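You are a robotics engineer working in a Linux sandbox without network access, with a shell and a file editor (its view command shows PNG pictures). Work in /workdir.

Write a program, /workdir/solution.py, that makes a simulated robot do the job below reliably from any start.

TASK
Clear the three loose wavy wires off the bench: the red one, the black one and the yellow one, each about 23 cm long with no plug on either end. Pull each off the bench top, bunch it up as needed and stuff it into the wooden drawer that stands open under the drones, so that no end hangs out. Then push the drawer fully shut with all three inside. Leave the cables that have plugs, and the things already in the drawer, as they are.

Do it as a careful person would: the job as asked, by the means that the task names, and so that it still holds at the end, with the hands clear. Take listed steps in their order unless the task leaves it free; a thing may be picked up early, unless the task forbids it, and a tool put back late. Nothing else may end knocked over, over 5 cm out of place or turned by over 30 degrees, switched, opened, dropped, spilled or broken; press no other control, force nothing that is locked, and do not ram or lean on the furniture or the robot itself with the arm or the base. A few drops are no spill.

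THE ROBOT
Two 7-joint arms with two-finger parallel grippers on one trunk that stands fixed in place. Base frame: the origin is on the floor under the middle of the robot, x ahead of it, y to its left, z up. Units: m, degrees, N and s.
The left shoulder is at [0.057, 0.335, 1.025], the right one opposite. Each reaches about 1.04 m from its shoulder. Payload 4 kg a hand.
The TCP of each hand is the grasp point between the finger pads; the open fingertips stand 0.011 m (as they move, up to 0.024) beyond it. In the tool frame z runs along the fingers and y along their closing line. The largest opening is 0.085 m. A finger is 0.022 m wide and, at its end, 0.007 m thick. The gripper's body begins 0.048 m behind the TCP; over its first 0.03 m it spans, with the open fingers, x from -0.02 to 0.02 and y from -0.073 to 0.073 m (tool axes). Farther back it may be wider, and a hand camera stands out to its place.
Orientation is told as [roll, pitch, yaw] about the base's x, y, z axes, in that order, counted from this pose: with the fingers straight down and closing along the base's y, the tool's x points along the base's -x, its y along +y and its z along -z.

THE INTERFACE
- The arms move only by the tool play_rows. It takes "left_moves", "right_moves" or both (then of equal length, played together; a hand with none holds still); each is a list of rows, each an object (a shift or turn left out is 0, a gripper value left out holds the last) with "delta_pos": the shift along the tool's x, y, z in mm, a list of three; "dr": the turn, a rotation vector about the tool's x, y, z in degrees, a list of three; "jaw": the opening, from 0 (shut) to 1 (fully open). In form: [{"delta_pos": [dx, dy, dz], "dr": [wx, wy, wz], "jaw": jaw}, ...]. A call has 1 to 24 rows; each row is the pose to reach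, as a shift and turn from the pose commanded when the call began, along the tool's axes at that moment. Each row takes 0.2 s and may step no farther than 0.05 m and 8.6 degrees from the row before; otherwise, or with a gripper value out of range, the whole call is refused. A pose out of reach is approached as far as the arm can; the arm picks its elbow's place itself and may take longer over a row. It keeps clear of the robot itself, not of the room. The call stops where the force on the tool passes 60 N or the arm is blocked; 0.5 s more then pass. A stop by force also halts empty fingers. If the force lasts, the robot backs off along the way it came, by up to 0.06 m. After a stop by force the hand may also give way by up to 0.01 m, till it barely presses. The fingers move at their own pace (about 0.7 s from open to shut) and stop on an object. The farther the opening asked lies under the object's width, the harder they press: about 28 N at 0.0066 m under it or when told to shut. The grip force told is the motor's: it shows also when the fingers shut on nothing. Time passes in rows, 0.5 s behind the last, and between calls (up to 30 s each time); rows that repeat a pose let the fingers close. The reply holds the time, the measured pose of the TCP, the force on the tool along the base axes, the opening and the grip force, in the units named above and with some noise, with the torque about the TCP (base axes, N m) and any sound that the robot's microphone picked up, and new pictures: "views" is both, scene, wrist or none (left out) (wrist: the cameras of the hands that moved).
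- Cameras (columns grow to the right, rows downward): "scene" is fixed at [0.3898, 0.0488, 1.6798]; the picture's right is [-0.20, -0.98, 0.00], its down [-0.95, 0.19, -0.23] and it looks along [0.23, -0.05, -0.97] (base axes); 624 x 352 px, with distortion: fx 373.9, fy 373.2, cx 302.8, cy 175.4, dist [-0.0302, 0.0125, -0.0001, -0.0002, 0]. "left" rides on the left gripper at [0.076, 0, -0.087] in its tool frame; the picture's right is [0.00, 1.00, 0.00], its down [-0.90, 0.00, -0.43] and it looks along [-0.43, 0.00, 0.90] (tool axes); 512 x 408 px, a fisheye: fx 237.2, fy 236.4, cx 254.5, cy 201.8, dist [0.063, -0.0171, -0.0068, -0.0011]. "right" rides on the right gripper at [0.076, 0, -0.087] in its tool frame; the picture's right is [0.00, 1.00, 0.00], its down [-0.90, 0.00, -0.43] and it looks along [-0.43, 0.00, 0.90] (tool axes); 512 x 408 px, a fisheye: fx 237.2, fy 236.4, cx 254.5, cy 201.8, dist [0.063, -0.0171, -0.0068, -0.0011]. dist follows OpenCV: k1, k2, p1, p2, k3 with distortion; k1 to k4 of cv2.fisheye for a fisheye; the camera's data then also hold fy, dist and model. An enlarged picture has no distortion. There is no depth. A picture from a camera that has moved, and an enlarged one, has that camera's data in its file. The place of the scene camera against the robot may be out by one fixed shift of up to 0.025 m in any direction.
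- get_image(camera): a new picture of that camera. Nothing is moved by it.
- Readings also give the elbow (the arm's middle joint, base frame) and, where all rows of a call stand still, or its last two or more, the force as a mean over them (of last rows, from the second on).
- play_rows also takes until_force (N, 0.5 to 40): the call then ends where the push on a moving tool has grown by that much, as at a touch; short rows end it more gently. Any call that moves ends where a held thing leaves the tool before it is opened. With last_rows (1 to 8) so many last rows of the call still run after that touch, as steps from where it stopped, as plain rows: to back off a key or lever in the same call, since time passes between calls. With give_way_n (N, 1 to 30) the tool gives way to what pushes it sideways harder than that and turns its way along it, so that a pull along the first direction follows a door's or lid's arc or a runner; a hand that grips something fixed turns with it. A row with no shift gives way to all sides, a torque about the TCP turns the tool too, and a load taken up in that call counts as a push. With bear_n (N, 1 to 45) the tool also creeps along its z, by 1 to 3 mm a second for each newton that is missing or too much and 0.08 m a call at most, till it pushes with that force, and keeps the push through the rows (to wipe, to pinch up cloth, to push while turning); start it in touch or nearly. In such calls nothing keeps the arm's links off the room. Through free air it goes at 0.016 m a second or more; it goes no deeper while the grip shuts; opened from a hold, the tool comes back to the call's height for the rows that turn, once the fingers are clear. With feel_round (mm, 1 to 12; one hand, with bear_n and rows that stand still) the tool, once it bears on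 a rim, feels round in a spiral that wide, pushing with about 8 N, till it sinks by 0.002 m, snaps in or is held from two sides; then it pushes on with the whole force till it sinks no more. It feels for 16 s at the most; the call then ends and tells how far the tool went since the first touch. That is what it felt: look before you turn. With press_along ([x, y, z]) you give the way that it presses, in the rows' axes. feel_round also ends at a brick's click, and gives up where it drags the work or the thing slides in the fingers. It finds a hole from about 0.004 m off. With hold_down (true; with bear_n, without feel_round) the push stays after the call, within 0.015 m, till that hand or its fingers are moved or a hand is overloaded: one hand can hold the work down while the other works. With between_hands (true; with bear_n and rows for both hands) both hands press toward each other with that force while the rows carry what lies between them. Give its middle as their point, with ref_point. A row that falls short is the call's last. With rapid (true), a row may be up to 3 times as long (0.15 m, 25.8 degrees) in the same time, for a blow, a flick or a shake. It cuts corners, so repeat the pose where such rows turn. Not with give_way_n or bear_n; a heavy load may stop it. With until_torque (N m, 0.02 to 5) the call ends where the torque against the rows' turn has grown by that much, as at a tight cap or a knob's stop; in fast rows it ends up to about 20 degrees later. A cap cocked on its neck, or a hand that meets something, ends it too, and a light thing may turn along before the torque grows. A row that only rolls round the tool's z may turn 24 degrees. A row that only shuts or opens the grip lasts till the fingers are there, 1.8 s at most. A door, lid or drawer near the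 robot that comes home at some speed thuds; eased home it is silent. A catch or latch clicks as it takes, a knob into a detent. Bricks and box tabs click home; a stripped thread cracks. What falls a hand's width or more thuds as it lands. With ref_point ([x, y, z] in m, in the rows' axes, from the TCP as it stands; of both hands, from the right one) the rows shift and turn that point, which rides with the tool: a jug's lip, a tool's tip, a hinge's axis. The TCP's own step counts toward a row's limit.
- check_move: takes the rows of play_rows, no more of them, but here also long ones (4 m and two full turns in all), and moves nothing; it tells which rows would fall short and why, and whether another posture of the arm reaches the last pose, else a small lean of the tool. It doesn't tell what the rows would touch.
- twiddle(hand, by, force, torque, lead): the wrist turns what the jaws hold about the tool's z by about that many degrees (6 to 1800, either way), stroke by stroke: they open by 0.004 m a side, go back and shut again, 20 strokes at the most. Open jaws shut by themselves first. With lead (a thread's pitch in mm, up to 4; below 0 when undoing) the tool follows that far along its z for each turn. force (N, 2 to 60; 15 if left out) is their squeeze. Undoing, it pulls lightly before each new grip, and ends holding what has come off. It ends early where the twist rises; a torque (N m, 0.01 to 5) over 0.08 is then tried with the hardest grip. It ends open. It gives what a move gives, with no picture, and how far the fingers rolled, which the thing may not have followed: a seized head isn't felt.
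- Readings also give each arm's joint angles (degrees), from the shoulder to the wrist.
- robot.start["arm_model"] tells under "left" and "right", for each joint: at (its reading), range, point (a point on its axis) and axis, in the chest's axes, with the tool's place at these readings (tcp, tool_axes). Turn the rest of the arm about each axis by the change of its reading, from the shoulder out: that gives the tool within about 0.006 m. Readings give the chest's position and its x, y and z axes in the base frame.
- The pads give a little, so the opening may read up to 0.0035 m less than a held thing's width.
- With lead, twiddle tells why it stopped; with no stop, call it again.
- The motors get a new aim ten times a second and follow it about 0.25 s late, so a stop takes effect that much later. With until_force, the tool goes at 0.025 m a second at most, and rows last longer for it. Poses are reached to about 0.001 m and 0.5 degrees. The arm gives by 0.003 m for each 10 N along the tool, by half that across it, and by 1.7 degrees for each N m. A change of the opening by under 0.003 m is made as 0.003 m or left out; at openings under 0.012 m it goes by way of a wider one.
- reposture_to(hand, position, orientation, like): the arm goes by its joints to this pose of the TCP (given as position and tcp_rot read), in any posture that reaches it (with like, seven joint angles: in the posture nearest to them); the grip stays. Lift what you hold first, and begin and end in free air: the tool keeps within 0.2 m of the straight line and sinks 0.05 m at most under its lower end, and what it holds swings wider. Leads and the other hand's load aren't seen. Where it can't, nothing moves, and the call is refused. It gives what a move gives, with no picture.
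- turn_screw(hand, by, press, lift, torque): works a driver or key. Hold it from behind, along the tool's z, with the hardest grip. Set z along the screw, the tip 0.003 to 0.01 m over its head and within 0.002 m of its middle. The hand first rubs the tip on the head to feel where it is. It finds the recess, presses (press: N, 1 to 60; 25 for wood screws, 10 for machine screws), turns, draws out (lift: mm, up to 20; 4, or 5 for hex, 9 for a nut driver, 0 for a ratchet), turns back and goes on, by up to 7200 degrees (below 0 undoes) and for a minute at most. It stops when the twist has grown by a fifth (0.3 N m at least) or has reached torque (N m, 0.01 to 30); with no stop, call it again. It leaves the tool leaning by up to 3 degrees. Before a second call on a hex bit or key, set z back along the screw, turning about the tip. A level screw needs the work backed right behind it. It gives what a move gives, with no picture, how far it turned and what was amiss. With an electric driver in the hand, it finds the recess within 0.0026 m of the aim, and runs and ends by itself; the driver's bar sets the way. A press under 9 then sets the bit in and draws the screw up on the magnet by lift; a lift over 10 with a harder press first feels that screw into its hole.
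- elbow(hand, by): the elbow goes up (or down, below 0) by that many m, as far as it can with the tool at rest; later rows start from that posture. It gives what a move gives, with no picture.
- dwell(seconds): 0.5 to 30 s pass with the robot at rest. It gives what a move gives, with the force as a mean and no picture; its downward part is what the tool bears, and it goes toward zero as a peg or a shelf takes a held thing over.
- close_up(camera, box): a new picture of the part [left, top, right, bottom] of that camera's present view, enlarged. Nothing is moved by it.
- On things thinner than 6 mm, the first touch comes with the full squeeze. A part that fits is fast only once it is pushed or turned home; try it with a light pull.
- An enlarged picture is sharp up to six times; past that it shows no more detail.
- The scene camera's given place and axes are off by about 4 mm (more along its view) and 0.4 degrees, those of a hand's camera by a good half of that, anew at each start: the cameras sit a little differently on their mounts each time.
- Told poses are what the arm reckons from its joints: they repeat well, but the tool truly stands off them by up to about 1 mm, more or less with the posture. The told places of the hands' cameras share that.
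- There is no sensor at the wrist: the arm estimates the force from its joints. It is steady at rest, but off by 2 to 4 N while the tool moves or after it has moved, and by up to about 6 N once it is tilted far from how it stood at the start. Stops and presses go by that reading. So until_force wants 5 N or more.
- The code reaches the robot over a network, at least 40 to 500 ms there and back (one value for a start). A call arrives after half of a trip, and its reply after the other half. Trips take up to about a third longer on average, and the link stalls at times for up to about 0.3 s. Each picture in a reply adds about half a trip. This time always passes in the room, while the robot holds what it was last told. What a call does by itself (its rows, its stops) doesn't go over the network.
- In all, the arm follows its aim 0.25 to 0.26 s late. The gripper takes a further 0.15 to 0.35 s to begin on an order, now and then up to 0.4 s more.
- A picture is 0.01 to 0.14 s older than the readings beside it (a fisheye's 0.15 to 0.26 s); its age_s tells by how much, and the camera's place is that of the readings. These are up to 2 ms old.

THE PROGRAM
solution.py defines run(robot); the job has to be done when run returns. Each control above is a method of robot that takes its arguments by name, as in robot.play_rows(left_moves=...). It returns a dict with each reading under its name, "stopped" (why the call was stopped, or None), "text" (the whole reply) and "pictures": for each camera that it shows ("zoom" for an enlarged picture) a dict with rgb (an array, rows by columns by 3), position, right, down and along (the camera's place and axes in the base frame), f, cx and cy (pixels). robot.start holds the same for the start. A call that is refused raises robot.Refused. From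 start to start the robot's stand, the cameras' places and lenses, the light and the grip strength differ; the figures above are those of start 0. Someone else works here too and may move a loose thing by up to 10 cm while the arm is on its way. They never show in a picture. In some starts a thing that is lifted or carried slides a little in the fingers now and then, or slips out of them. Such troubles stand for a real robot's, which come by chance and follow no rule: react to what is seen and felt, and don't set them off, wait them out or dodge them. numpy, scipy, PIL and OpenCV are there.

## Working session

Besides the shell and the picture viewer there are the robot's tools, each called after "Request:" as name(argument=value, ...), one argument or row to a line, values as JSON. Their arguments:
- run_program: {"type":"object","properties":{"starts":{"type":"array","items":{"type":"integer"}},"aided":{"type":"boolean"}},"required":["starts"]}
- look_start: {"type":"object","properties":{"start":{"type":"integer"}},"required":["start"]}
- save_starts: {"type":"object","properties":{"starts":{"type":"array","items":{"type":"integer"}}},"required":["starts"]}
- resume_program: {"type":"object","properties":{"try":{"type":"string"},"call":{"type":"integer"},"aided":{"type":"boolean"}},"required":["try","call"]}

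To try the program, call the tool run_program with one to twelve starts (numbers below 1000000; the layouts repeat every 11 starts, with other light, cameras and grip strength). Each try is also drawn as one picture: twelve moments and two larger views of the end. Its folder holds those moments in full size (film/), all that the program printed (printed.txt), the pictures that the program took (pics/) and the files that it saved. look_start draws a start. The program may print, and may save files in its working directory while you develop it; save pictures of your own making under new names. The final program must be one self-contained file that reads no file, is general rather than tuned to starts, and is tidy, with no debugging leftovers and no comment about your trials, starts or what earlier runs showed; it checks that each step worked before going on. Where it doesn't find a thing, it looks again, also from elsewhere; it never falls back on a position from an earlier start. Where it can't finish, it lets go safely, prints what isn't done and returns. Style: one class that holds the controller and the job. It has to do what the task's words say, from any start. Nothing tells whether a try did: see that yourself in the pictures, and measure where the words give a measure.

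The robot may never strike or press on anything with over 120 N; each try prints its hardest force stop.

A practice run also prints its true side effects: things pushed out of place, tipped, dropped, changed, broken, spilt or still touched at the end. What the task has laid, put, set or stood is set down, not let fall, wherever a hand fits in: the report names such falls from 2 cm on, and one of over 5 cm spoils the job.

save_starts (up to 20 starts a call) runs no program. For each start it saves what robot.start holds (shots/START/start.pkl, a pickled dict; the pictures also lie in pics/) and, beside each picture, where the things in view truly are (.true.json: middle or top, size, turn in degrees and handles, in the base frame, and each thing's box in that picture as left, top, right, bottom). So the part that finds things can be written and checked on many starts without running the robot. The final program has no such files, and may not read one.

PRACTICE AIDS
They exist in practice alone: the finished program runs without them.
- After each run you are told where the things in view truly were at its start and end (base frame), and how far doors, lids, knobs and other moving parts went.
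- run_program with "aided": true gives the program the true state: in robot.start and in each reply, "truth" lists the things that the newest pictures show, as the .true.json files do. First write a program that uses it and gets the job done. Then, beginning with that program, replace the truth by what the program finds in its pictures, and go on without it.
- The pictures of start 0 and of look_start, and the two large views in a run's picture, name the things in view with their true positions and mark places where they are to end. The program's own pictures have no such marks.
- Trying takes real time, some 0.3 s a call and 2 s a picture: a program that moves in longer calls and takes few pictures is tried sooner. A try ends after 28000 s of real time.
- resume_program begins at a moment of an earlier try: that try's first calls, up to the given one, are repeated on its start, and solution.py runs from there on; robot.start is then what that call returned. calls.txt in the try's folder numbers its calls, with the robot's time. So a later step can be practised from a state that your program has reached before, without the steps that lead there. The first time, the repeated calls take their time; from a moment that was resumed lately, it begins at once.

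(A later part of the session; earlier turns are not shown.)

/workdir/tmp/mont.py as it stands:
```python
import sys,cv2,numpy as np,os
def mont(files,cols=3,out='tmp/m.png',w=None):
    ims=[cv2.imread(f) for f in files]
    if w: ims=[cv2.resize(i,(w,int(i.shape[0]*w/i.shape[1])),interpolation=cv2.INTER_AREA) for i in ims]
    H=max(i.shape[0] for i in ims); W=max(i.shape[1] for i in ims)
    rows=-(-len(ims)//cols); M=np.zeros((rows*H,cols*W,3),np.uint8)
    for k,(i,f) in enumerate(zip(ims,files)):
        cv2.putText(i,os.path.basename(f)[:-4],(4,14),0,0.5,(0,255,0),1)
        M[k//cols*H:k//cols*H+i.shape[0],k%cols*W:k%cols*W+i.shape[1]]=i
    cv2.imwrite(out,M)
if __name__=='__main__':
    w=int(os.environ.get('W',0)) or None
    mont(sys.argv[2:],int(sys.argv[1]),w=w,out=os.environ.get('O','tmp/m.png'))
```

Request:
run_program(
  starts=[2],
  aided=true,
)

```text
start 2: the program ran to its end; ended at 129 s after 54 calls; force stops 0; side effects: none; picture: runs/003_start2/film.png
truly, at the start (base frame, m): spare red lead middle [0.934, 0.339, 0.762]; lead drawer middle [0.665, -0.054, 0.657], slid to 0.3 (shut 0.0, open 0.32); spare black lead middle [0.983, 0.289, 0.762]; spare yellow lead middle [1.033, 0.24, 0.762]; blue drone motor one middle [0.648, -0.154, 0.908], turned to -0.0 degrees (shut 0.0, open 360.0); adapter cord middle [0.641, -0.349, 0.766]; two-pin plug middle [0.582, -0.408, 0.767], turned -131.0 degrees; skid drone motor three middle [0.691, -0.453, 0.901], turned to 0.0 degrees (shut 0.0, open 360.0); grey battery plug middle [0.712, -0.254, 0.764], turned 138.0 degrees; grey battery black lead middle [0.752, -0.221, 0.766]; grey battery red lead middle [0.756, -0.226, 0.766]; mains adapter middle [0.673, -0.435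, 0.775], turned 91.0 degrees; green landing foot middle [0.725, 0.098, 0.65], turned -135.0 degrees; black wire reel middle [0.513, -0.143, 0.647], turned -135.0 degrees; blue landing foot middle [0.675, 0.048, 0.65], turned -135.0 degrees; blue drone motor four middle [0.787, -0.453, 0.927], turned to -0.0 degrees (shut 0.0, open 360.0)
truly, at the end (base frame, m): lead drawer middle [0.877, -0.266, 0.657], slid to 0.0 (shut 0.0, open 0.32); blue drone motor one middle [0.648, -0.154, 0.908], turned to -0.0 degrees (shut 0.0, open 360.0); blue drone motor two middle [0.935, -0.07, 0.882], turned to 0.0 degrees (shut 0.0, open 360.0); red battery plug middle [0.843, -0.142, 0.764], turned -101.0 degrees; adapter cord middle [0.641, -0.349, 0.766]; blue battery middle [0.929, -0.089, 0.773], turned 131.0 degrees; slim battery middle [0.951, -0.062, 0.777], turned 123.0 degrees; two-pin plug middle [0.582, -0.408, 0.767], turned -131.0 degrees; skid drone motor three middle [0.691, -0.453, 0.901], turned to 0.0 degrees (shut 0.0, open 360.0); grey battery plug middle [0.712, -0.254, 0.764], turned 138.0 degrees; red battery red lead middle [0.903, -0.142, 0.766]; grey battery middle [0.83, -0.192, 0.77], turned 38.0 degrees; red battery black lead middle [0.899, -0.148, 0.766]; grey battery black lead middle [0.752, -0.221, 0.766]; grey battery red lead middle [0.756, -0.226, 0.766]; big battery middle [0.991, -0.062, 0.778], turned 117.0 degrees
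truly, parts that move: lead drawer slides from 0 (shut) to 320 (open) mm: 300 at the start, -0 to 300 on the way, 0 at the end; blue drone motor one turns from 0 (shut) to 360 (open) degrees: -0 at the start, -0 to -0 on the way, -0 at the end; skid drone motor three turns from 0 (shut) to 360 (open) degrees: 0 at the start, 0 to 0 on the way, 0 at the end; blue drone motor four turns from 0 (shut) to 360 (open) degrees: -0 at the start, -0 to -0 on the way, -0 at the end; blue drone motor two turns from 0 (shut) to 360 (open) degrees: 0 at the start, 0 to 0 on the way, 0 at the end; tool drawer slides from 0 (shut) to 320 (open) mm: 0 at the start, 0 to 0 on the way, 0 at the end; radio roll stick turns from -25 (shut) to 25 (open) degrees: -0 at the start, -0 to -0 on the way, -0 at the end; radio power key slides from 0 (shut) to 2 (open) mm: -0 at the start, -0 to -0 on the way, -0 at the end
589] err [-0.6346 -0.2918 -1.1   ] 0.4 F [1.4, 1.9, -1.3] w 0.0213 0.0 j [57.3, 61.2, 46.0, 68.7, -17.7, 31.3, -38.3] stop None
   TRUTH spare yellow lead [0.0417 0.0928 0.641 ] [[0.127, 0.017, 0.65], [0.127, 0.017, 0.65], [-0.045, 0.166, 0.651], [-0.045, 0.166, 0.651]] 0.651
t 109.7 at [0.7234 0.006  0.8796] err [-0.0214 -0.8629 -0.4   ] 0.5 F [1.7, 1.1, 1.1] w 0.0851 0.0 j [29.7, 50.0, 9.6, 65.9, -14.3, 39.8, 14.0] stop None
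   TRUTH spare red lead [0.0247 0.0645 0.637 ] [[0.122, 0.011, 0.638], [0.127, 0.012, 0.639], [-0.074, 0.125, 0.639], [-0.073, 0.12, 0.639]] 0.639
   TRUTH spare black lead [0.0304 0.073  0.637 ] [[0.131, 0.033, 0.637], [0.141, 0.038, 0.637], [-0.071, 0.128, 0.637], [-0.068, 0.116, 0.637]] 0.637
   TRUTH spare yellow lead [0.0417 0.0928 0.641 ] [[0.127, 0.017, 0.65], [0.127, 0.017, 0.65], [-0.045, 0.166, 0.651], [-0.045, 0.166, 0.651]] 0.651
t 113.0 at [0.6103 0.1909 0.861 ] err [0.0157 0.1893 1.    ] 0.3 F [1.3, 1.3, 1.6] w 0.0 32.4 j [-28.2, 44.0, -41.8, 111.7, -13.1, 3.5, 60.5] stop None
t 115.0 at [0.6037 0.184  0.7103] err [0.4868 0.3604 0.3   ] 0.4 F [1.2, 0.5, 2.8] w 0.0 32.1 j [-37.0, 78.2, -48.3, 116.0, 3.2, -24.4, 73.3] stop None
t 117.5 at [0.6199 0.1664 0.71  ] err [-18.6685  18.1157   0.    ] 0.2 F [2.4, 1.3, 0.9] w 0.0 32.1 j [-33.4, 77.7, -48.1, 112.9, 1.4, -23.6, 72.0] stop stopped in row 8 (left hand): the force on the tool changed by as much as was asked; the commanded pose now lies on the row's line, as far along as the tool got
t 122.1 at [ 0.8125 -0.0259  0.7094] err [-2.8452  2.5924 -0.6   ] 0.4 F [-4.9, 5.3, 2.9] w 0.0 34.1 j [2.9, 79.4, -34.5, 62.9, -14.2, 1.5, 61.0] stop None
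t 125.1 at [ 0.8323 -0.0445  0.7106] err [-25.4716  26.4188   0.6   ] 0.5 F [-0.5, 2.7, 4.3] w 0.0 32.2 j [7.0, 80.6, -30.9, 55.1, -15.2, 6.3, 58.4] stop stopped in row 11 (left hand): the force on the tool changed by as much as was asked; the commanded pose now lies on the row's line, as far along as the tool got
   TEXT ['heard: thud']
[0.0607 0.0067 0.7106] {'name': 'lead drawer', 'centre': [0.877, -0.266, 0.657], 'handles': [[0.794, -0.092, 0.676]], 'moves': 'slides', 'axis': [-0.71, 0.71, 0.0], 'now': -0.0, 'shut_open': [0.0, 0.32]}
t 126.8 at [0.7516 0.0344 0.7378] err [-0.1056 -0.7472 -2.2   ] 0.9 F [3.2, 0.4, 0.3] w 0.0 32.3 j [-8.6, 73.7, -41.4, 84.8, -8.7, -10.7, 62.1] stop None
t 129.1 at [0.6956 0.0918 0.8809] err [0.4629 0.0843 0.9   ] 0.1 F [1.4, 1.0, -0.7] w 0.0 32.4 j [7.6, 43.7, -10.6, 82.4, -16.1, 29.5, 43.7] stop None
```

```bash
cd /workdir; P=runs/003_start2; cut -c1-175 $P/printed.txt | sed 's/np.float64//g; s/err \[[^]]*\]//' | sed -n '62,100p'; ls $P/pics | grep png | tr '\n' ' '
```

```text
t 77.3 at [0.8712 0.2534 0.8908]  0.1 F [2.1, 1.1, 1.0] w 0.0851 0.1 j [13.5, 53.8, 14.0, 64.7, -13.8, 22.8, 1.6] stop None
   TRUTH spare yellow lead [0.4038 0.0659 0.762 ] [[0.297, 0.067, 0.762], [0.513, 0.066, 0.762], [0.518, 0.072, 0.762], [0.289, 0.076, 0.762]] 0.762
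((3.032939087896551), array([1.0123, 0.2512, 0.7799]), (17.08486156368641), 65, (0.1290118231300634), (0.24670608274426475), -15)
t 80.8 at [1.0117 0.2537 0.8281]  0.2 F [4.2, 1.9, 1.7] w 0.0305 0.1 j [26.7, 87.6, 62.7, 35.0, -23.9, 16.5, -45.9] stop None
   TRUTH spare yellow lead [0.4038 0.0659 0.762 ] [[0.297, 0.067, 0.762], [0.513, 0.066, 0.762], [0.518, 0.072, 0.762], [0.289, 0.076, 0.762]] 0.762
t 82.2 at [1.0122 0.2506 0.7896]  0.2 F [3.1, 3.1, 0.5] w 0.0305 0.1 j [26.3, 92.5, 67.3, 31.2, -24.0, 17.4, -52.3] stop None
t 84.7 at [1.0125 0.2505 0.7797]  0.4 F [4.4, 2.0, 2.3] w 0.03 0.0 j [26.1, 93.8, 68.8, 30.3, -23.8, 17.4, -54.4] stop stopped in row 9 (left hand
   TRUTH spare yellow lead [0.4038 0.0659 0.762 ] [[0.297, 0.067, 0.762], [0.513, 0.066, 0.762], [0.518, 0.072, 0.762], [0.289, 0.076, 0.762]] 0.762
t 86.7 at [1.0125 0.2502 0.7801]  0.4 F [3.9, 1.9, 0.3] w 0.0017 44.0 j [25.9, 93.5, 68.1, 29.9, -23.8, 17.9, -53.6] stop None
   TRUTH spare yellow lead [0.4009 0.0688 0.762 ] [[0.508, 0.044, 0.762], [0.515, 0.048, 0.762], [0.291, 0.103, 0.762], [0.294, 0.096, 0.762]] 0.762
t 88.7 at [1.013  0.2511 0.8389]  0.0 F [2.9, 1.8, 0.3] w 0.0017 43.8 j [26.6, 86.9, 62.9, 33.9, -23.0, 18.2, -46.6] stop None
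   TRUTH spare yellow lead [0.4101 0.0822 0.796 ] [[0.509, 0.03, 0.814], [0.509, 0.03, 0.814], [0.314, 0.135, 0.768], [0.314, 0.135, 0.768]] 0.82
t 91.9 at [0.8928 0.1619 0.8458]  0.2 F [1.2, 2.4, -0.3] w 0.0011 43.7 j [30.0, 67.1, 36.2, 49.6, -21.1, 33.2, -20.6] stop None
   TRUTH spare yellow lead [0.2454 0.1126 0.799 ] [[0.335, 0.05, 0.771], [0.335, 0.05, 0.771], [0.155, 0.176, 0.813], [0.155, 0.176, 0.813]] 0.827
t 95.3 at [ 0.7592 -0.0143  0.8454]  0.1 F [2.4, 2.6, 0.5] w 0.0011 43.2 j [56.5, 65.0, 47.5, 63.2, -20.2, 33.7, -38.5] stop None
   TRUTH spare yellow lead [0.0255 0.0808 0.799 ] [[0.117, 0.021, 0.771], [0.117, 0.021, 0.771], [-0.067, 0.141, 0.812], [-0.067, 0.141, 0.812]] 0.826
t 97.3 at [ 0.7587 -0.0142  0.7505]  0.1 F [3.5, 2.0, -0.9] w 0.0011 44.5 j [55.8, 73.2, 45.3, 63.9, -21.8, 25.9, -41.4] stop None
   TRUTH spare yellow lead [0.0269 0.0836 0.704 ] [[0.115, 0.021, 0.675], [0.115, 0.021, 0.675], [-0.063, 0.148, 0.716], [-0.063, 0.148, 0.716]] 0.731
t 99.0 at [ 0.7592 -0.0156  0.6793]  0.5 F [2.1, 2.1, 1.8] w 0.0011 44.2 j [54.8, 80.4, 44.3, 60.8, -23.2, 22.5, -44.2] stop None
   TRUTH spare yellow lead [0.0339 0.085  0.647 ] [[0.116, 0.009, 0.662], [0.116, 0.009, 0.662], [-0.055, 0.159, 0.652], [-0.055, 0.159, 0.652]] 0.662
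t 101.9 at [ 0.7589 -0.016   0.6634]  0.4 F [3.3, 0.6, -0.2] w 0.0011 43.3 j [55.2, 82.4, 44.8, 60.4, -23.4, 21.2, -45.5] stop stopped in row 10 (
   TRUTH spare yellow lead [0.0417 0.0914 0.644 ] [[0.117, 0.004, 0.641], [0.117, 0.008, 0.641], [-0.036, 0.171, 0.653], [-0.04, 0.171, 0.654]] 0.654
t 102.9 at [ 0.7579 -0.0139  0.6647]  0.2 F [1.6, 0.5, -1.8] w 0.0011 43.5 j [55.1, 82.1, 44.6, 60.8, -23.3, 21.1, -45.2] stop None
t 104.4 at [ 0.7586 -0.015   0.6659]  0.1 F [2.3, 1.3, -0.2] w 0.0213 0.1 j [55.1, 82.0, 44.7, 60.7, -23.3, 21.3, -45.3] stop None
   TRUTH spare yellow lead [0.0417 0.0928 0.641 ] [[0.127, 0.017, 0.65], [0.127, 0.017, 0.65], [-0.045, 0.166, 0.651], [-0.045, 0.166, 0.651]] 0.651
t 106.6 at [ 0.744  -0.0005  0.8589]  0.4 F [1.4, 1.9, -1.3] w 0.0213 0.0 j [57.3, 61.2, 46.0, 68.7, -17.7, 31.3, -38.3] stop None
   TRUTH spare yellow lead [0.0417 0.0928 0.641 ] [[0.127, 0.017, 0.65], [0.127, 0.017, 0.65], [-0.045, 0.166, 0.651], [-0.045, 0.166, 0.651]] 0.651
t 109.7 at [0.7234 0.006  0.8796]  0.5 F [1.7, 1.1, 1.1] w 0.0851 0.0 j [29.7, 50.0, 9.6, 65.9, -14.3, 39.8, 14.0] stop None
   TRUTH spare red lead [0.0247 0.0645 0.637 ] [[0.122, 0.011, 0.638], [0.127, 0.012, 0.639], [-0.074, 0.125, 0.639], [-0.073, 0.12, 0.639]] 0.639
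   TRUTH spare black lead [0.0304 0.073  0.637 ] [[0.131, 0.033, 0.637], [0.141, 0.038, 0.637], [-0.071, 0.128, 0.637], [-0.068, 0.116, 0.637]] 0.637
   TRUTH spare yellow lead [0.0417 0.0928 0.641 ] [[0.127, 0.017, 0.65], [0.127, 0.017, 0.65], [-0.045, 0.166, 0.651], [-0.045, 0.166, 0.651]] 0.651
t 113.0 at [0.6103 0.1909 0.861 ]  0.3 F [1.3, 1.3, 1.6] w 0.0 32.4 j [-28.2, 44.0, -41.8, 111.7, -13.1, 3.5, 60.5] stop None
t 115.0 at [0.6037 0.184  0.7103]  0.4 F [1.2, 0.5, 2.8] w 0.0 32.1 j [-37.0, 78.2, -48.3, 116.0, 3.2, -24.4, 73.3] stop None
t 117.5 at [0.6199 0.1664 0.71  ]  0.2 F [2.4, 1.3, 0.9] w 0.0 32.1 j [-33.4, 77.7, -48.1, 112.9, 1.4, -23.6, 72.0] stop stopped in row 8 (left
t 122.1 at [ 0.8125 -0.0259  0.7094]  0.4 F [-4.9, 5.3, 2.9] w 0.0 34.1 j [2.9, 79.4, -34.5, 62.9, -14.2, 1.5, 61.0] stop None
t 125.1 at [ 0.8323 -0.0445  0.7106]  0.5 F [-0.5, 2.7, 4.3] w 0.0 32.2 j [7.0, 80.6, -30.9, 55.1, -15.2, 6.3, 58.4] stop stopped in row 11 (le
   TEXT ['heard: thud']
[0.0607 0.0067 0.7106] {'name': 'lead drawer', 'centre': [0.877, -0.266, 0.657], 'handles': [[0.794, -0.092, 0.676]], 'moves': 'slides', 'axis': [-0.71, 0.71, 0.0], 'now': -0.
t 126.8 at [0.7516 0.0344 0.7378]  0.9 F [3.2, 0.4, 0.3] w 0.0 32.3 j [-8.6, 73.7, -41.4, 84.8, -8.7, -10.7, 62.1] stop None
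000_left.png 000_right.png 000_scene.png 002_left.png 004_left.png 005_left.png 006_left.png 006_scene.png 007_left.png 009_left.png 011_left.png 012_left.png 012_scene.png 013_left.png 013_scene.png 014_left.png 014_scene.png 015_left.png 015_scene.png 016_left.png 016_scene.png 017_left.png 019_left.png 021_left.png 021_scene.png 022_left.png 022_scene.png 023_left.png 025_left.png 027_left.png 028_left.png 028_scene.png 029_left.png 029_scene.png 030_left.png 030_scene.png 031_left.png 031_scene.png 032_left.png 032_scene.png 033_left.png 035_left.png 037_left.png 037_scene.png 038_left.png 038_scene.png 039_left.png 041_left.png 043_left.png 044_left.png 044_scene.png 045_left.png 045_scene.png 046_left.png 046_scene.png 047_left.png 047_scene.png 048_left.png 048_scene.png 049_left.png 051_left.png 053_left.png 053_scene.png 054_left.png 054_scene.png 055_left.png 056_left.png 057_left.png 059_left.png 060_left.png 060_scene.png 061_left.png 061_scene.png 062_left.png 062_scene.png 
```

View /workdir/runs/003_start2/film.png

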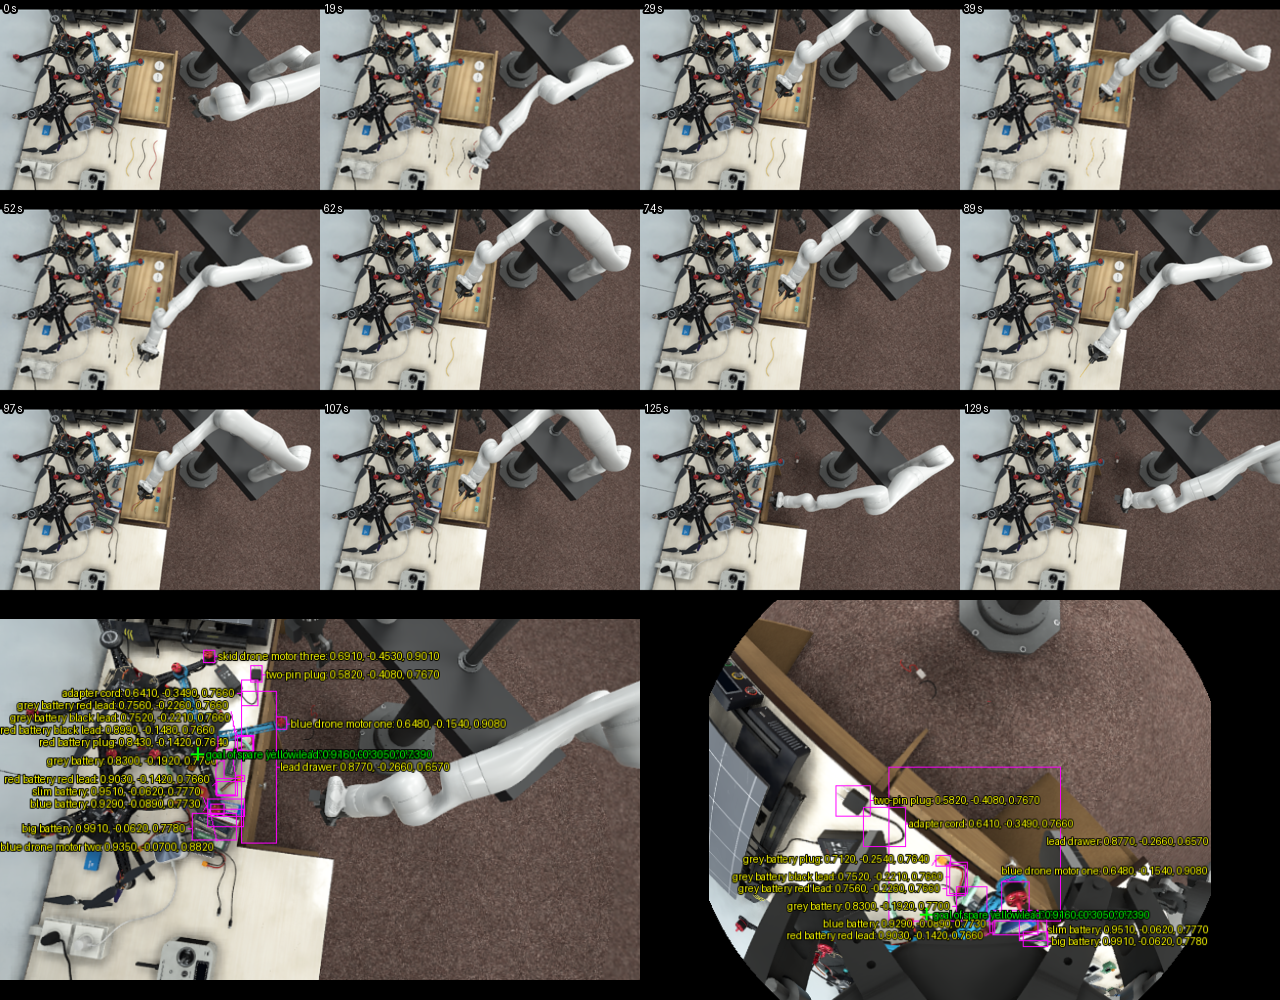

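```bash
cd /workdir; P=runs/003_start2/pics; python3 tmp/mont.py 4 $P/{038,041,045,046,048,051,053,054,055,057,060,062}_left.png
```

```text
(no output)
```

View /workdir/tmp/m.png

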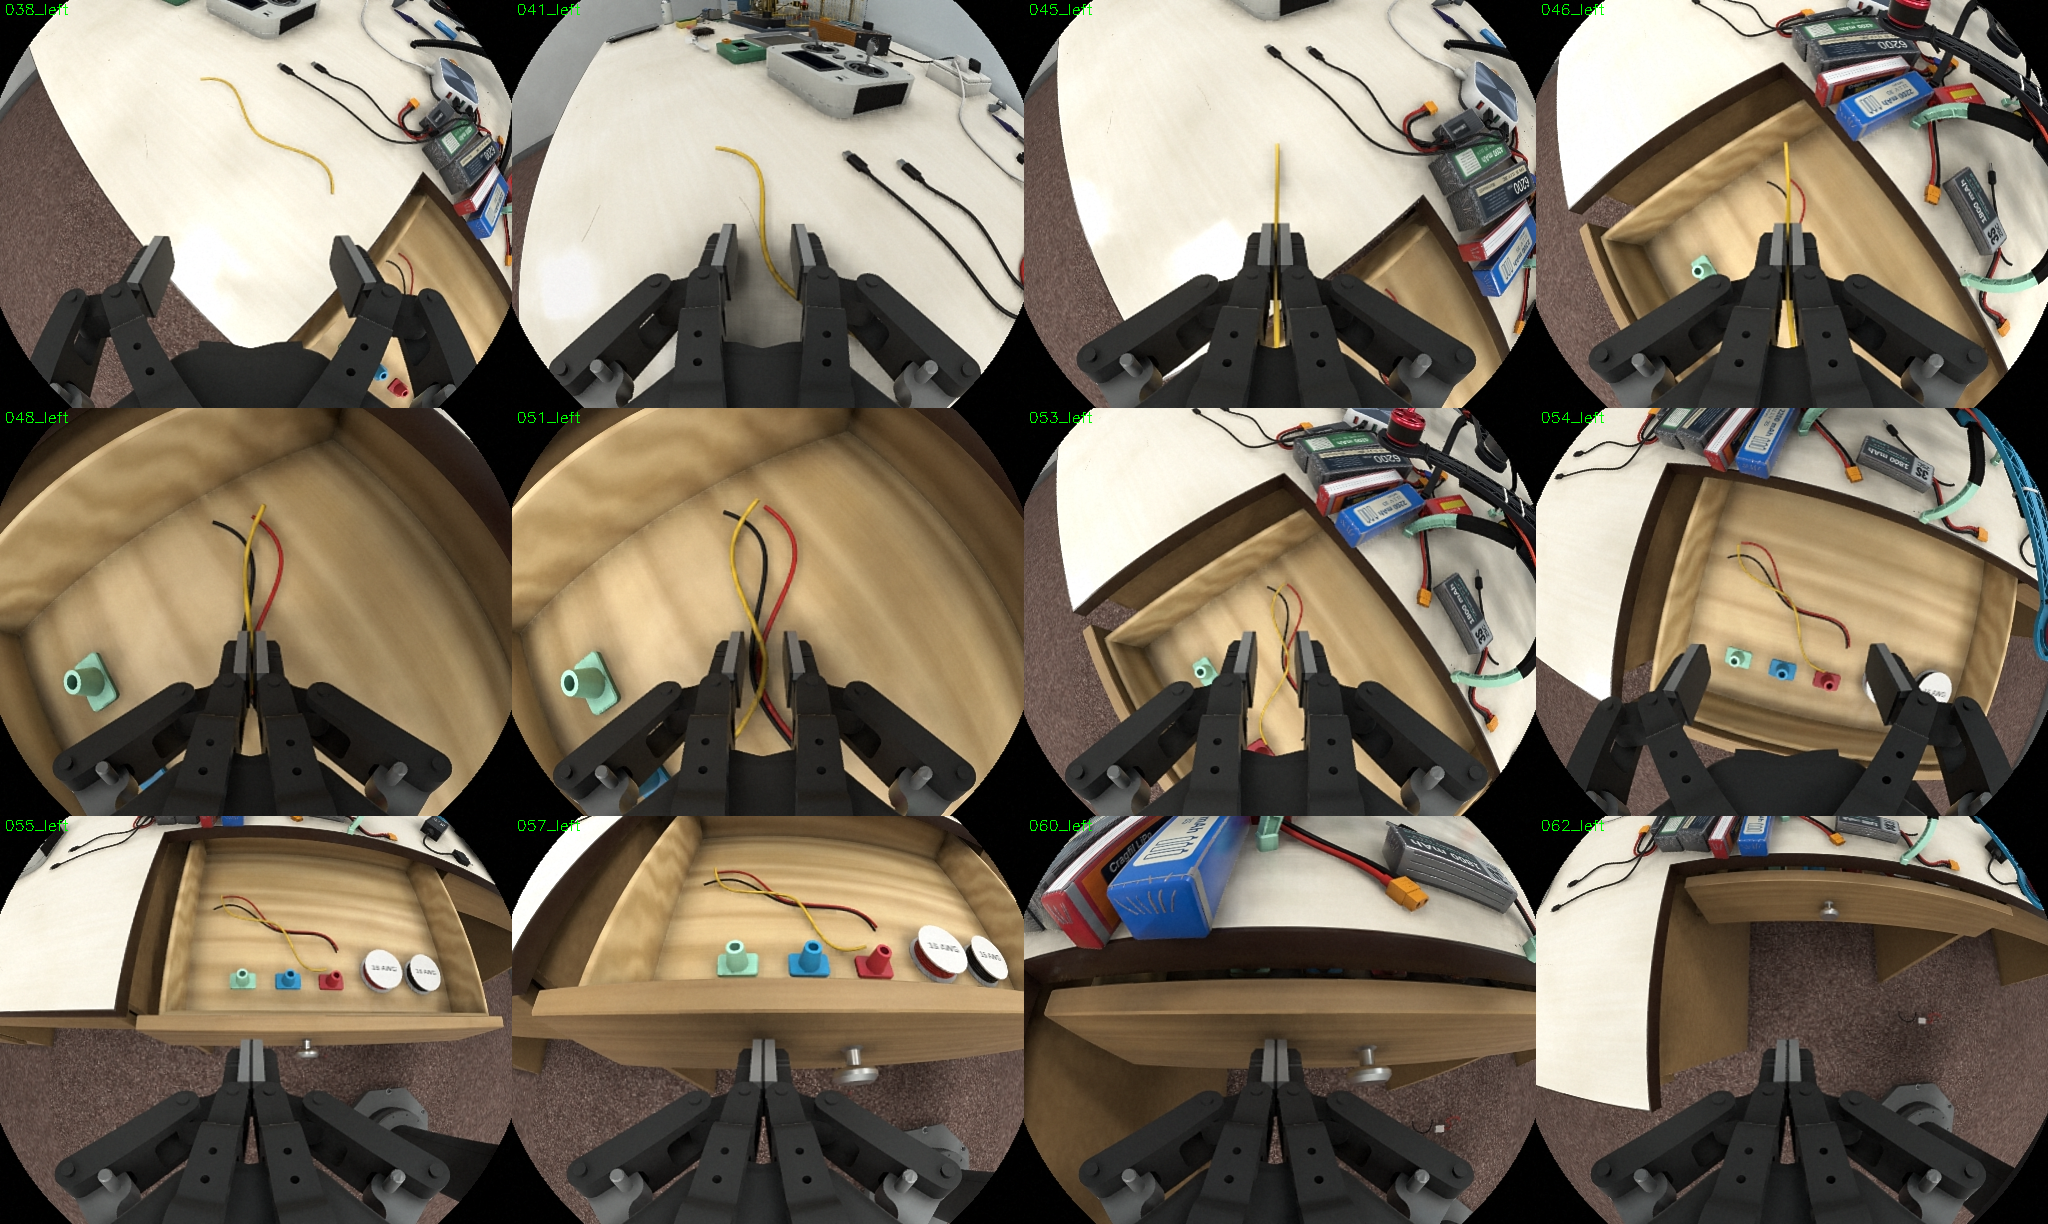

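Request:
run_program(
  starts=[0,1,4,5,6,7,8,9],
  aided=true,
)

```text
start 0: the program ran to its end; ended at 126 s after 54 calls; force stops 0; side effects: none; picture: runs/004_start0/film.png
truly, at the start (base frame, m): spare red lead middle [0.898, 0.374, 0.762]; lead drawer middle [0.629, -0.019, 0.657], slid to 0.3 (shut 0.0, open 0.32); spare black lead middle [0.948, 0.324, 0.762]; spare yellow lead middle [0.997, 0.275, 0.762]; blue drone motor one middle [0.612, -0.119, 0.908], turned to -0.0 degrees (shut 0.0, open 360.0); skid drone motor three middle [0.655, -0.418, 0.901], turned to 0.0 degrees (shut 0.0, open 360.0); two-pin plug middle [0.547, -0.372, 0.767], turned -131.0 degrees; adapter cord middle [0.605, -0.314, 0.766]; grey battery plug middle [0.677, -0.219, 0.764], turned 138.0 degrees; blue drone motor four middle [0.751, -0.418, 0.927], turned to -0.0 degrees (shut 0.0, open 360.0); mains adapter middle [0.637, -0.4, 0.775], turned 91.0 degrees; grey battery black lead middle [0.717, -0.185, 0.766]; grey battery red lead middle [0.721, -0.191, 0.766]; blue-armed drone middle [0.824, -0.228, 0.88], turned -135.0 degrees; green landing foot middle [0.689, 0.133, 0.65], turned -135.0 degrees; blue landing foot middle [0.64, 0.084, 0.65], turned -135.0 degrees
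truly, at the end (base frame, m): lead drawer middle [0.841, -0.231, 0.657], slid to 0.0 (shut 0.0, open 0.32); blue drone motor one middle [0.612, -0.119, 0.908], turned to -0.0 degrees (shut 0.0, open 360.0); skid drone motor three middle [0.655, -0.418, 0.901], turned to 0.0 degrees (shut 0.0, open 360.0); blue drone motor two middle [0.9, -0.034, 0.882], turned to 0.0 degrees (shut 0.0, open 360.0); two-pin plug middle [0.547, -0.372, 0.767], turned -131.0 degrees; adapter cord middle [0.605, -0.314, 0.766]; red battery plug middle [0.807, -0.107, 0.764], turned -101.0 degrees; blue battery middle [0.894, -0.053, 0.773], turned 131.0 degrees; slim battery middle [0.916, -0.026, 0.777], turned 123.0 degrees; grey battery plug middle [0.677, -0.219, 0.764], turned 138.0 degrees; blue drone motor four middle [0.751, -0.418, 0.927], turned to -0.0 degrees (shut 0.0, open 360.0); mains adapter middle [0.637, -0.4, 0.775], turned 91.0 degrees; red battery red lead middle [0.868, -0.107, 0.766]; grey battery middle [0.795, -0.157, 0.77], turned 38.0 degrees; red battery black lead middle [0.864, -0.113, 0.766]; grey battery black lead middle [0.717, -0.185, 0.766]
truly, parts that move: lead drawer slides from 0 (shut) to 320 (open) mm: 300 at the start, -0 to 300 on the way, 0 at the end; blue drone motor one turns from 0 (shut) to 360 (open) degrees: -0 at the start, -0 to -0 on the way, -0 at the end; skid drone motor three turns from 0 (shut) to 360 (open) degrees: 0 at the start, 0 to 0 on the way, 0 at the end; blue drone motor four turns from 0 (shut) to 360 (open) degrees: -0 at the start, -0 to -0 on the way, -0 at the end; printer power key slides from 0 (shut) to 2 (open) mm: -0 at the start, -0 to -0 on the way, -0 at the end; blue drone motor two turns from 0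 (shut) to 360 (open) degrees: 0 at the start, 0 to 0 on the way, 0 at the end; tool drawer slides from 0 (shut) to 320 (open) mm: 0 at the start, 0 to 0 on the way, 0 at the end; radio roll stick turns from -25 (shut) to 25 (open) degrees: -0 at the start, -0 to -0 on the way, -0 at the end
0396 0.0836 0.639 ] [[0.115, -0.005, 0.646], [0.116, 0.012, 0.642], [-0.04, 0.155, 0.64], [-0.052, 0.153, 0.642]] 0.646
t 106.5 at [0.6891 0.0433 0.88  ] err [0.6786 0.4371 0.    ] 0.5 F [-0.1, 0.4, -0.9] w 0.0853 0.0 j [19.5, 44.7, -6.9, 77.3, 4.1, 33.4, 4.1] stop None
   TRUTH spare red lead [0.0269 0.0596 0.638 ] [[0.129, 0.009, 0.64], [0.129, 0.009, 0.64], [-0.076, 0.11, 0.643], [-0.076, 0.11, 0.643]] 0.643
   TRUTH spare black lead [0.0255 0.0596 0.639 ] [[0.124, 0.013, 0.637], [0.132, 0.016, 0.637], [-0.073, 0.118, 0.637], [-0.071, 0.11, 0.637]] 0.64
   TRUTH spare yellow lead [0.0396 0.0836 0.639 ] [[0.115, -0.005, 0.646], [0.116, 0.012, 0.642], [-0.04, 0.155, 0.64], [-0.052, 0.153, 0.642]] 0.646
t 109.1 at [0.5743 0.226  0.8606] err [-0.9843 -0.7107  0.6   ] 0.4 F [-2.4, 0.5, 1.3] w 0.0 14.8 j [-38.4, 44.2, -47.9, 118.3, 12.4, 1.3, 40.2] stop None
t 111.2 at [0.5679 0.2203 0.7087] err [-0.3132  0.6604 -1.3   ] 0.5 F [-0.2, -0.6, 1.3] w 0.0 14.6 j [-38.1, 72.6, -38.3, 121.4, 25.9, -27.2, 50.4] stop None
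t 113.6 at [0.5852 0.2036 0.7097] err [-18.3685  19.3157  -0.3   ] 0.3 F [-0.6, 1.2, 0.6] w 0.0 14.9 j [-34.4, 72.2, -38.4, 119.1, 23.3, -27.2, 49.2] stop stopped in row 8 (left hand): the force on the tool changed by as much as was asked; the commanded pose now lies on the row's line, as far along as the tool got
t 118.2 at [0.7761 0.0128 0.7092] err [-4.2452  5.2924 -0.8   ] 0.4 F [-9.6, 9.1, 2.2] w 0.0 17.5 j [-2.7, 76.4, -35.9, 75.6, 9.3, -6.1, 40.3] stop None
t 121.4 at [ 0.7961 -0.0095  0.7104] err [-26.6716  25.4188   0.4   ] 0.6 F [-4.8, 2.6, 2.5] w 0.0 14.5 j [0.3, 77.9, -35.5, 68.8, 9.0, -2.0, 39.8] stop stopped in row 12 (left hand): the force on the tool changed by as much as was asked; the commanded pose now lies on the row's line, as far along as the tool got
   TEXT ['heard: thud']
[0.0591 0.0068 0.7104] {'name': 'lead drawer', 'centre': [0.841, -0.231, 0.657], 'handles': [[0.759, -0.056, 0.676]], 'moves': 'slides', 'axis': [-0.71, 0.71, 0.0], 'now': -0.0, 'shut_open': [0.0, 0.32]}
t 123.2 at [0.7167 0.0695 0.7396] err [-0.0056 -1.6472 -0.4   ] 0.3 F [-1.6, -1.0, 1.4] w 0.0 15.2 j [-11.8, 69.8, -37.8, 93.7, 11.9, -14.1, 40.7] stop None
t 126.1 at [0.6603 0.1293 0.8782] err [ 0.1629  1.5843 -1.8   ] 0.3 F [-1.1, -0.5, 0.0] w 0.0 15.5 j [-6.5, 42.2, -27.5, 91.9, 3.6, 23.7, 31.3] stop None
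   TRUTH spare red lead [ 0.0269 -0.2402  0.638 ] [[0.129, -0.29, 0.641], [0.129, -0.29, 0.641], [-0.076, -0.19, 0.643], [-0.076, -0.19, 0.643]] 0.643

start 1: the program ran to its end; ended at 148 s after 54 calls; force stops 0; side effects: none; picture: runs/004_start1/film.png
truly, at the start (base frame, m): spare red lead middle [0.898, 0.303, 0.762]; lead drawer middle [0.629, -0.089, 0.657], slid to 0.3 (shut 0.0, open 0.32); spare black lead middle [0.948, 0.254, 0.762]; spare yellow lead middle [0.997, 0.204, 0.762]; blue drone motor one middle [0.612, -0.19, 0.908], turned to -0.0 degrees (shut 0.0, open 360.0); grey battery plug middle [0.677, -0.289, 0.764], turned 138.0 degrees; adapter cord middle [0.605, -0.385, 0.766]; two-pin plug middle [0.547, -0.443, 0.767], turned -131.0 degrees; grey battery black lead middle [0.717, -0.256, 0.766]; grey battery red lead middle [0.721, -0.261, 0.766]; skid drone motor three middle [0.655, -0.489, 0.901], turned to 0.0 degrees (shut 0.0, open 360.0); black wire reel middle [0.477, -0.178, 0.647], turned -135.0 degrees; mains adapter middle [0.637, -0.471, 0.775], turned 91.0 degrees; blue-armed drone middle [0.824, -0.298, 0.88], turned -135.0 degrees; red wire reel middle [0.541, -0.114, 0.647], turned -135.0 degrees; black pigtail lead middle [0.785, -0.272, 0.762]
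truly, at the end (base frame, m): lead drawer middle [0.841, -0.302, 0.657], slid to 0.0 (shut 0.0, open 0.32); blue drone motor one middle [0.612, -0.19, 0.908], turned to -0.0 degrees (shut 0.0, open 360.0); blue drone motor two middle [0.9, -0.105, 0.882], turned to 0.0 degrees (shut 0.0, open 360.0); red battery plug middle [0.807, -0.177, 0.764], turned -101.0 degrees; adapter cord middle [0.605, -0.385, 0.766]; grey battery plug middle [0.677, -0.289, 0.764], turned 138.0 degrees; blue battery middle [0.894, -0.124, 0.773], turned 131.0 degrees; slim battery middle [0.916, -0.097, 0.777], turned 123.0 degrees; two-pin plug middle [0.547, -0.443, 0.767], turned -131.0 degrees; grey battery black lead middle [0.717, -0.256, 0.766]; grey battery red lead middle [0.721, -0.261, 0.766]; skid drone motor three middle [0.655, -0.489, 0.901], turned to 0.0 degrees (shut 0.0, open 360.0); red battery red lead middle [0.868, -0.178, 0.766]; grey battery middle [0.795, -0.228, 0.77], turned 38.0 degrees; red battery black lead middle [0.864, -0.184, 0.766]; big battery middle [0.955, -0.098, 0.778], turned 117.0 degrees
truly, parts that move: lead drawer slides from 0 (shut) to 320 (open) mm: 300 at the start, -0 to 300 on the way, 0 at the end; blue drone motor one turns from 0 (shut) to 360 (open) degrees: -0 at the start, -0 to -0 on the way, -0 at the end; skid drone motor three turns from 0 (shut) to 360 (open) degrees: 0 at the start, 0 to 0 on the way, 0 at the end; blue drone motor two turns from 0 (shut) to 360 (open) degrees: 0 at the start, 0 to 0 on the way, 0 at the end; tool drawer slides from 0 (shut) to 320 (open) mm: 0 at the start, 0 to 0 on the way, 0 at the end; radio roll stick turns from -25 (shut) to 25 (open) degrees: -0 at the start, -0 to -0 on the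 way, -0 at the end; radio power key slides from 0 (shut) to 2 (open) mm: -0 at the start, -0 to -0 on the way, -0 at the end
654 -0.1918 -0.4   ] 0.1 F [-2.2, 0.1, 0.5] w 0.0213 0.0 j [58.7, 58.4, 37.6, 69.4, 0.0, 32.4, -54.3] stop None
   TRUTH spare yellow lead [0.0233 0.0815 0.639 ] [[0.111, 0.007, 0.641], [0.11, 0.023, 0.638], [-0.066, 0.137, 0.638], [-0.081, 0.132, 0.64]] 0.642
t 125.2 at [ 0.689  -0.0277  0.879 ] err [ 0.5786  0.4371 -1.    ] 0.1 F [1.9, 0.1, 1.9] w 0.0851 0.1 j [28.9, 48.3, -1.1, 69.2, 1.1, 37.5, -0.2] stop None
   TRUTH spare red lead [0.0276 0.0589 0.638 ] [[0.125, 0.011, 0.638], [0.134, 0.014, 0.639], [-0.071, 0.117, 0.641], [-0.069, 0.109, 0.64]] 0.641
   TRUTH spare black lead [0.0431 0.0914 0.637 ] [[0.12, 0.005, 0.642], [0.12, 0.018, 0.64], [-0.038, 0.166, 0.638], [-0.047, 0.164, 0.639]] 0.642
   TRUTH spare yellow lead [0.0233 0.0815 0.639 ] [[0.111, 0.007, 0.641], [0.11, 0.023, 0.638], [-0.066, 0.137, 0.638], [-0.081, 0.132, 0.64]] 0.642
t 128.3 at [0.5754 0.1548 0.8618] err [ 0.1157 -0.9107  1.8   ] 0.3 F [0.5, -1.9, 1.3] w 0.0 22.2 j [-22.9, 40.8, -40.4, 118.2, 9.6, -3.4, 32.8] stop None
t 131.4 at [0.5672 0.1488 0.7105] err [-1.0132  0.1604  0.5   ] 0.5 F [-0.9, -1.2, 0.7] w 0.0 22.3 j [-21.6, 69.0, -31.8, 122.8, 20.9, -37.5, 41.4] stop None
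t 134.3 at [0.5845 0.1319 0.7104] err [-19.0685  18.6157   0.4   ] 0.2 F [-1.6, -0.4, 1.7] w 0.0 21.4 j [-18.9, 69.1, -32.2, 119.6, 19.3, -36.3, 40.6] stop stopped in row 9 (left hand): the force on the tool changed by as much as was asked; the commanded pose now lies on the row's line, as far along as the tool got
t 139.3 at [ 0.7753 -0.0588  0.7097] err [-5.0452  4.6924 -0.3   ] 0.5 F [-12.7, 9.1, 5.1] w 0.0 16.6 j [7.3, 76.4, -30.6, 69.8, 7.4, -5.5, 33.3] stop None
t 142.9 at [ 0.797  -0.0799  0.7109] err [-25.7716  26.0188   0.9   ] 0.2 F [-4.0, 1.7, 3.4] w 0.0 22.1 j [10.1, 78.4, -30.0, 61.9, 7.1, -0.6, 32.7] stop stopped in row 12 (left hand): the force on the tool changed by as much as was asked; the commanded pose now lies on the row's line, as far along as the tool got
   TEXT ['heard: thud']
[0.0602 0.0066 0.7109] {'name': 'lead drawer', 'centre': [0.841, -0.302, 0.657], 'handles': [[0.759, -0.127, 0.676]], 'moves': 'slides', 'axis': [-0.71, 0.71, 0.0], 'now': -0.0, 'shut_open': [0.0, 0.32]}
t 145.2 at [ 0.7168 -0.0005  0.7398] err [ 0.0944 -0.6472 -0.2   ] 0.5 F [0.6, -2.1, 0.3] w 0.0 22.1 j [-0.2, 68.4, -31.7, 90.0, 9.5, -16.1, 33.5] stop None
t 147.8 at [0.6598 0.058  0.8802] err [-0.3371  1.2843  0.2   ] 0.3 F [-0.7, -1.5, 2.3] w 0.0 22.0 j [5.4, 42.5, -21.3, 88.2, 2.0, 23.9, 25.5] stop None

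start 4: the program ran to its end; ended at 148 s after 54 calls; force stops 0; side effects: none; picture: runs/004_start4/film.png
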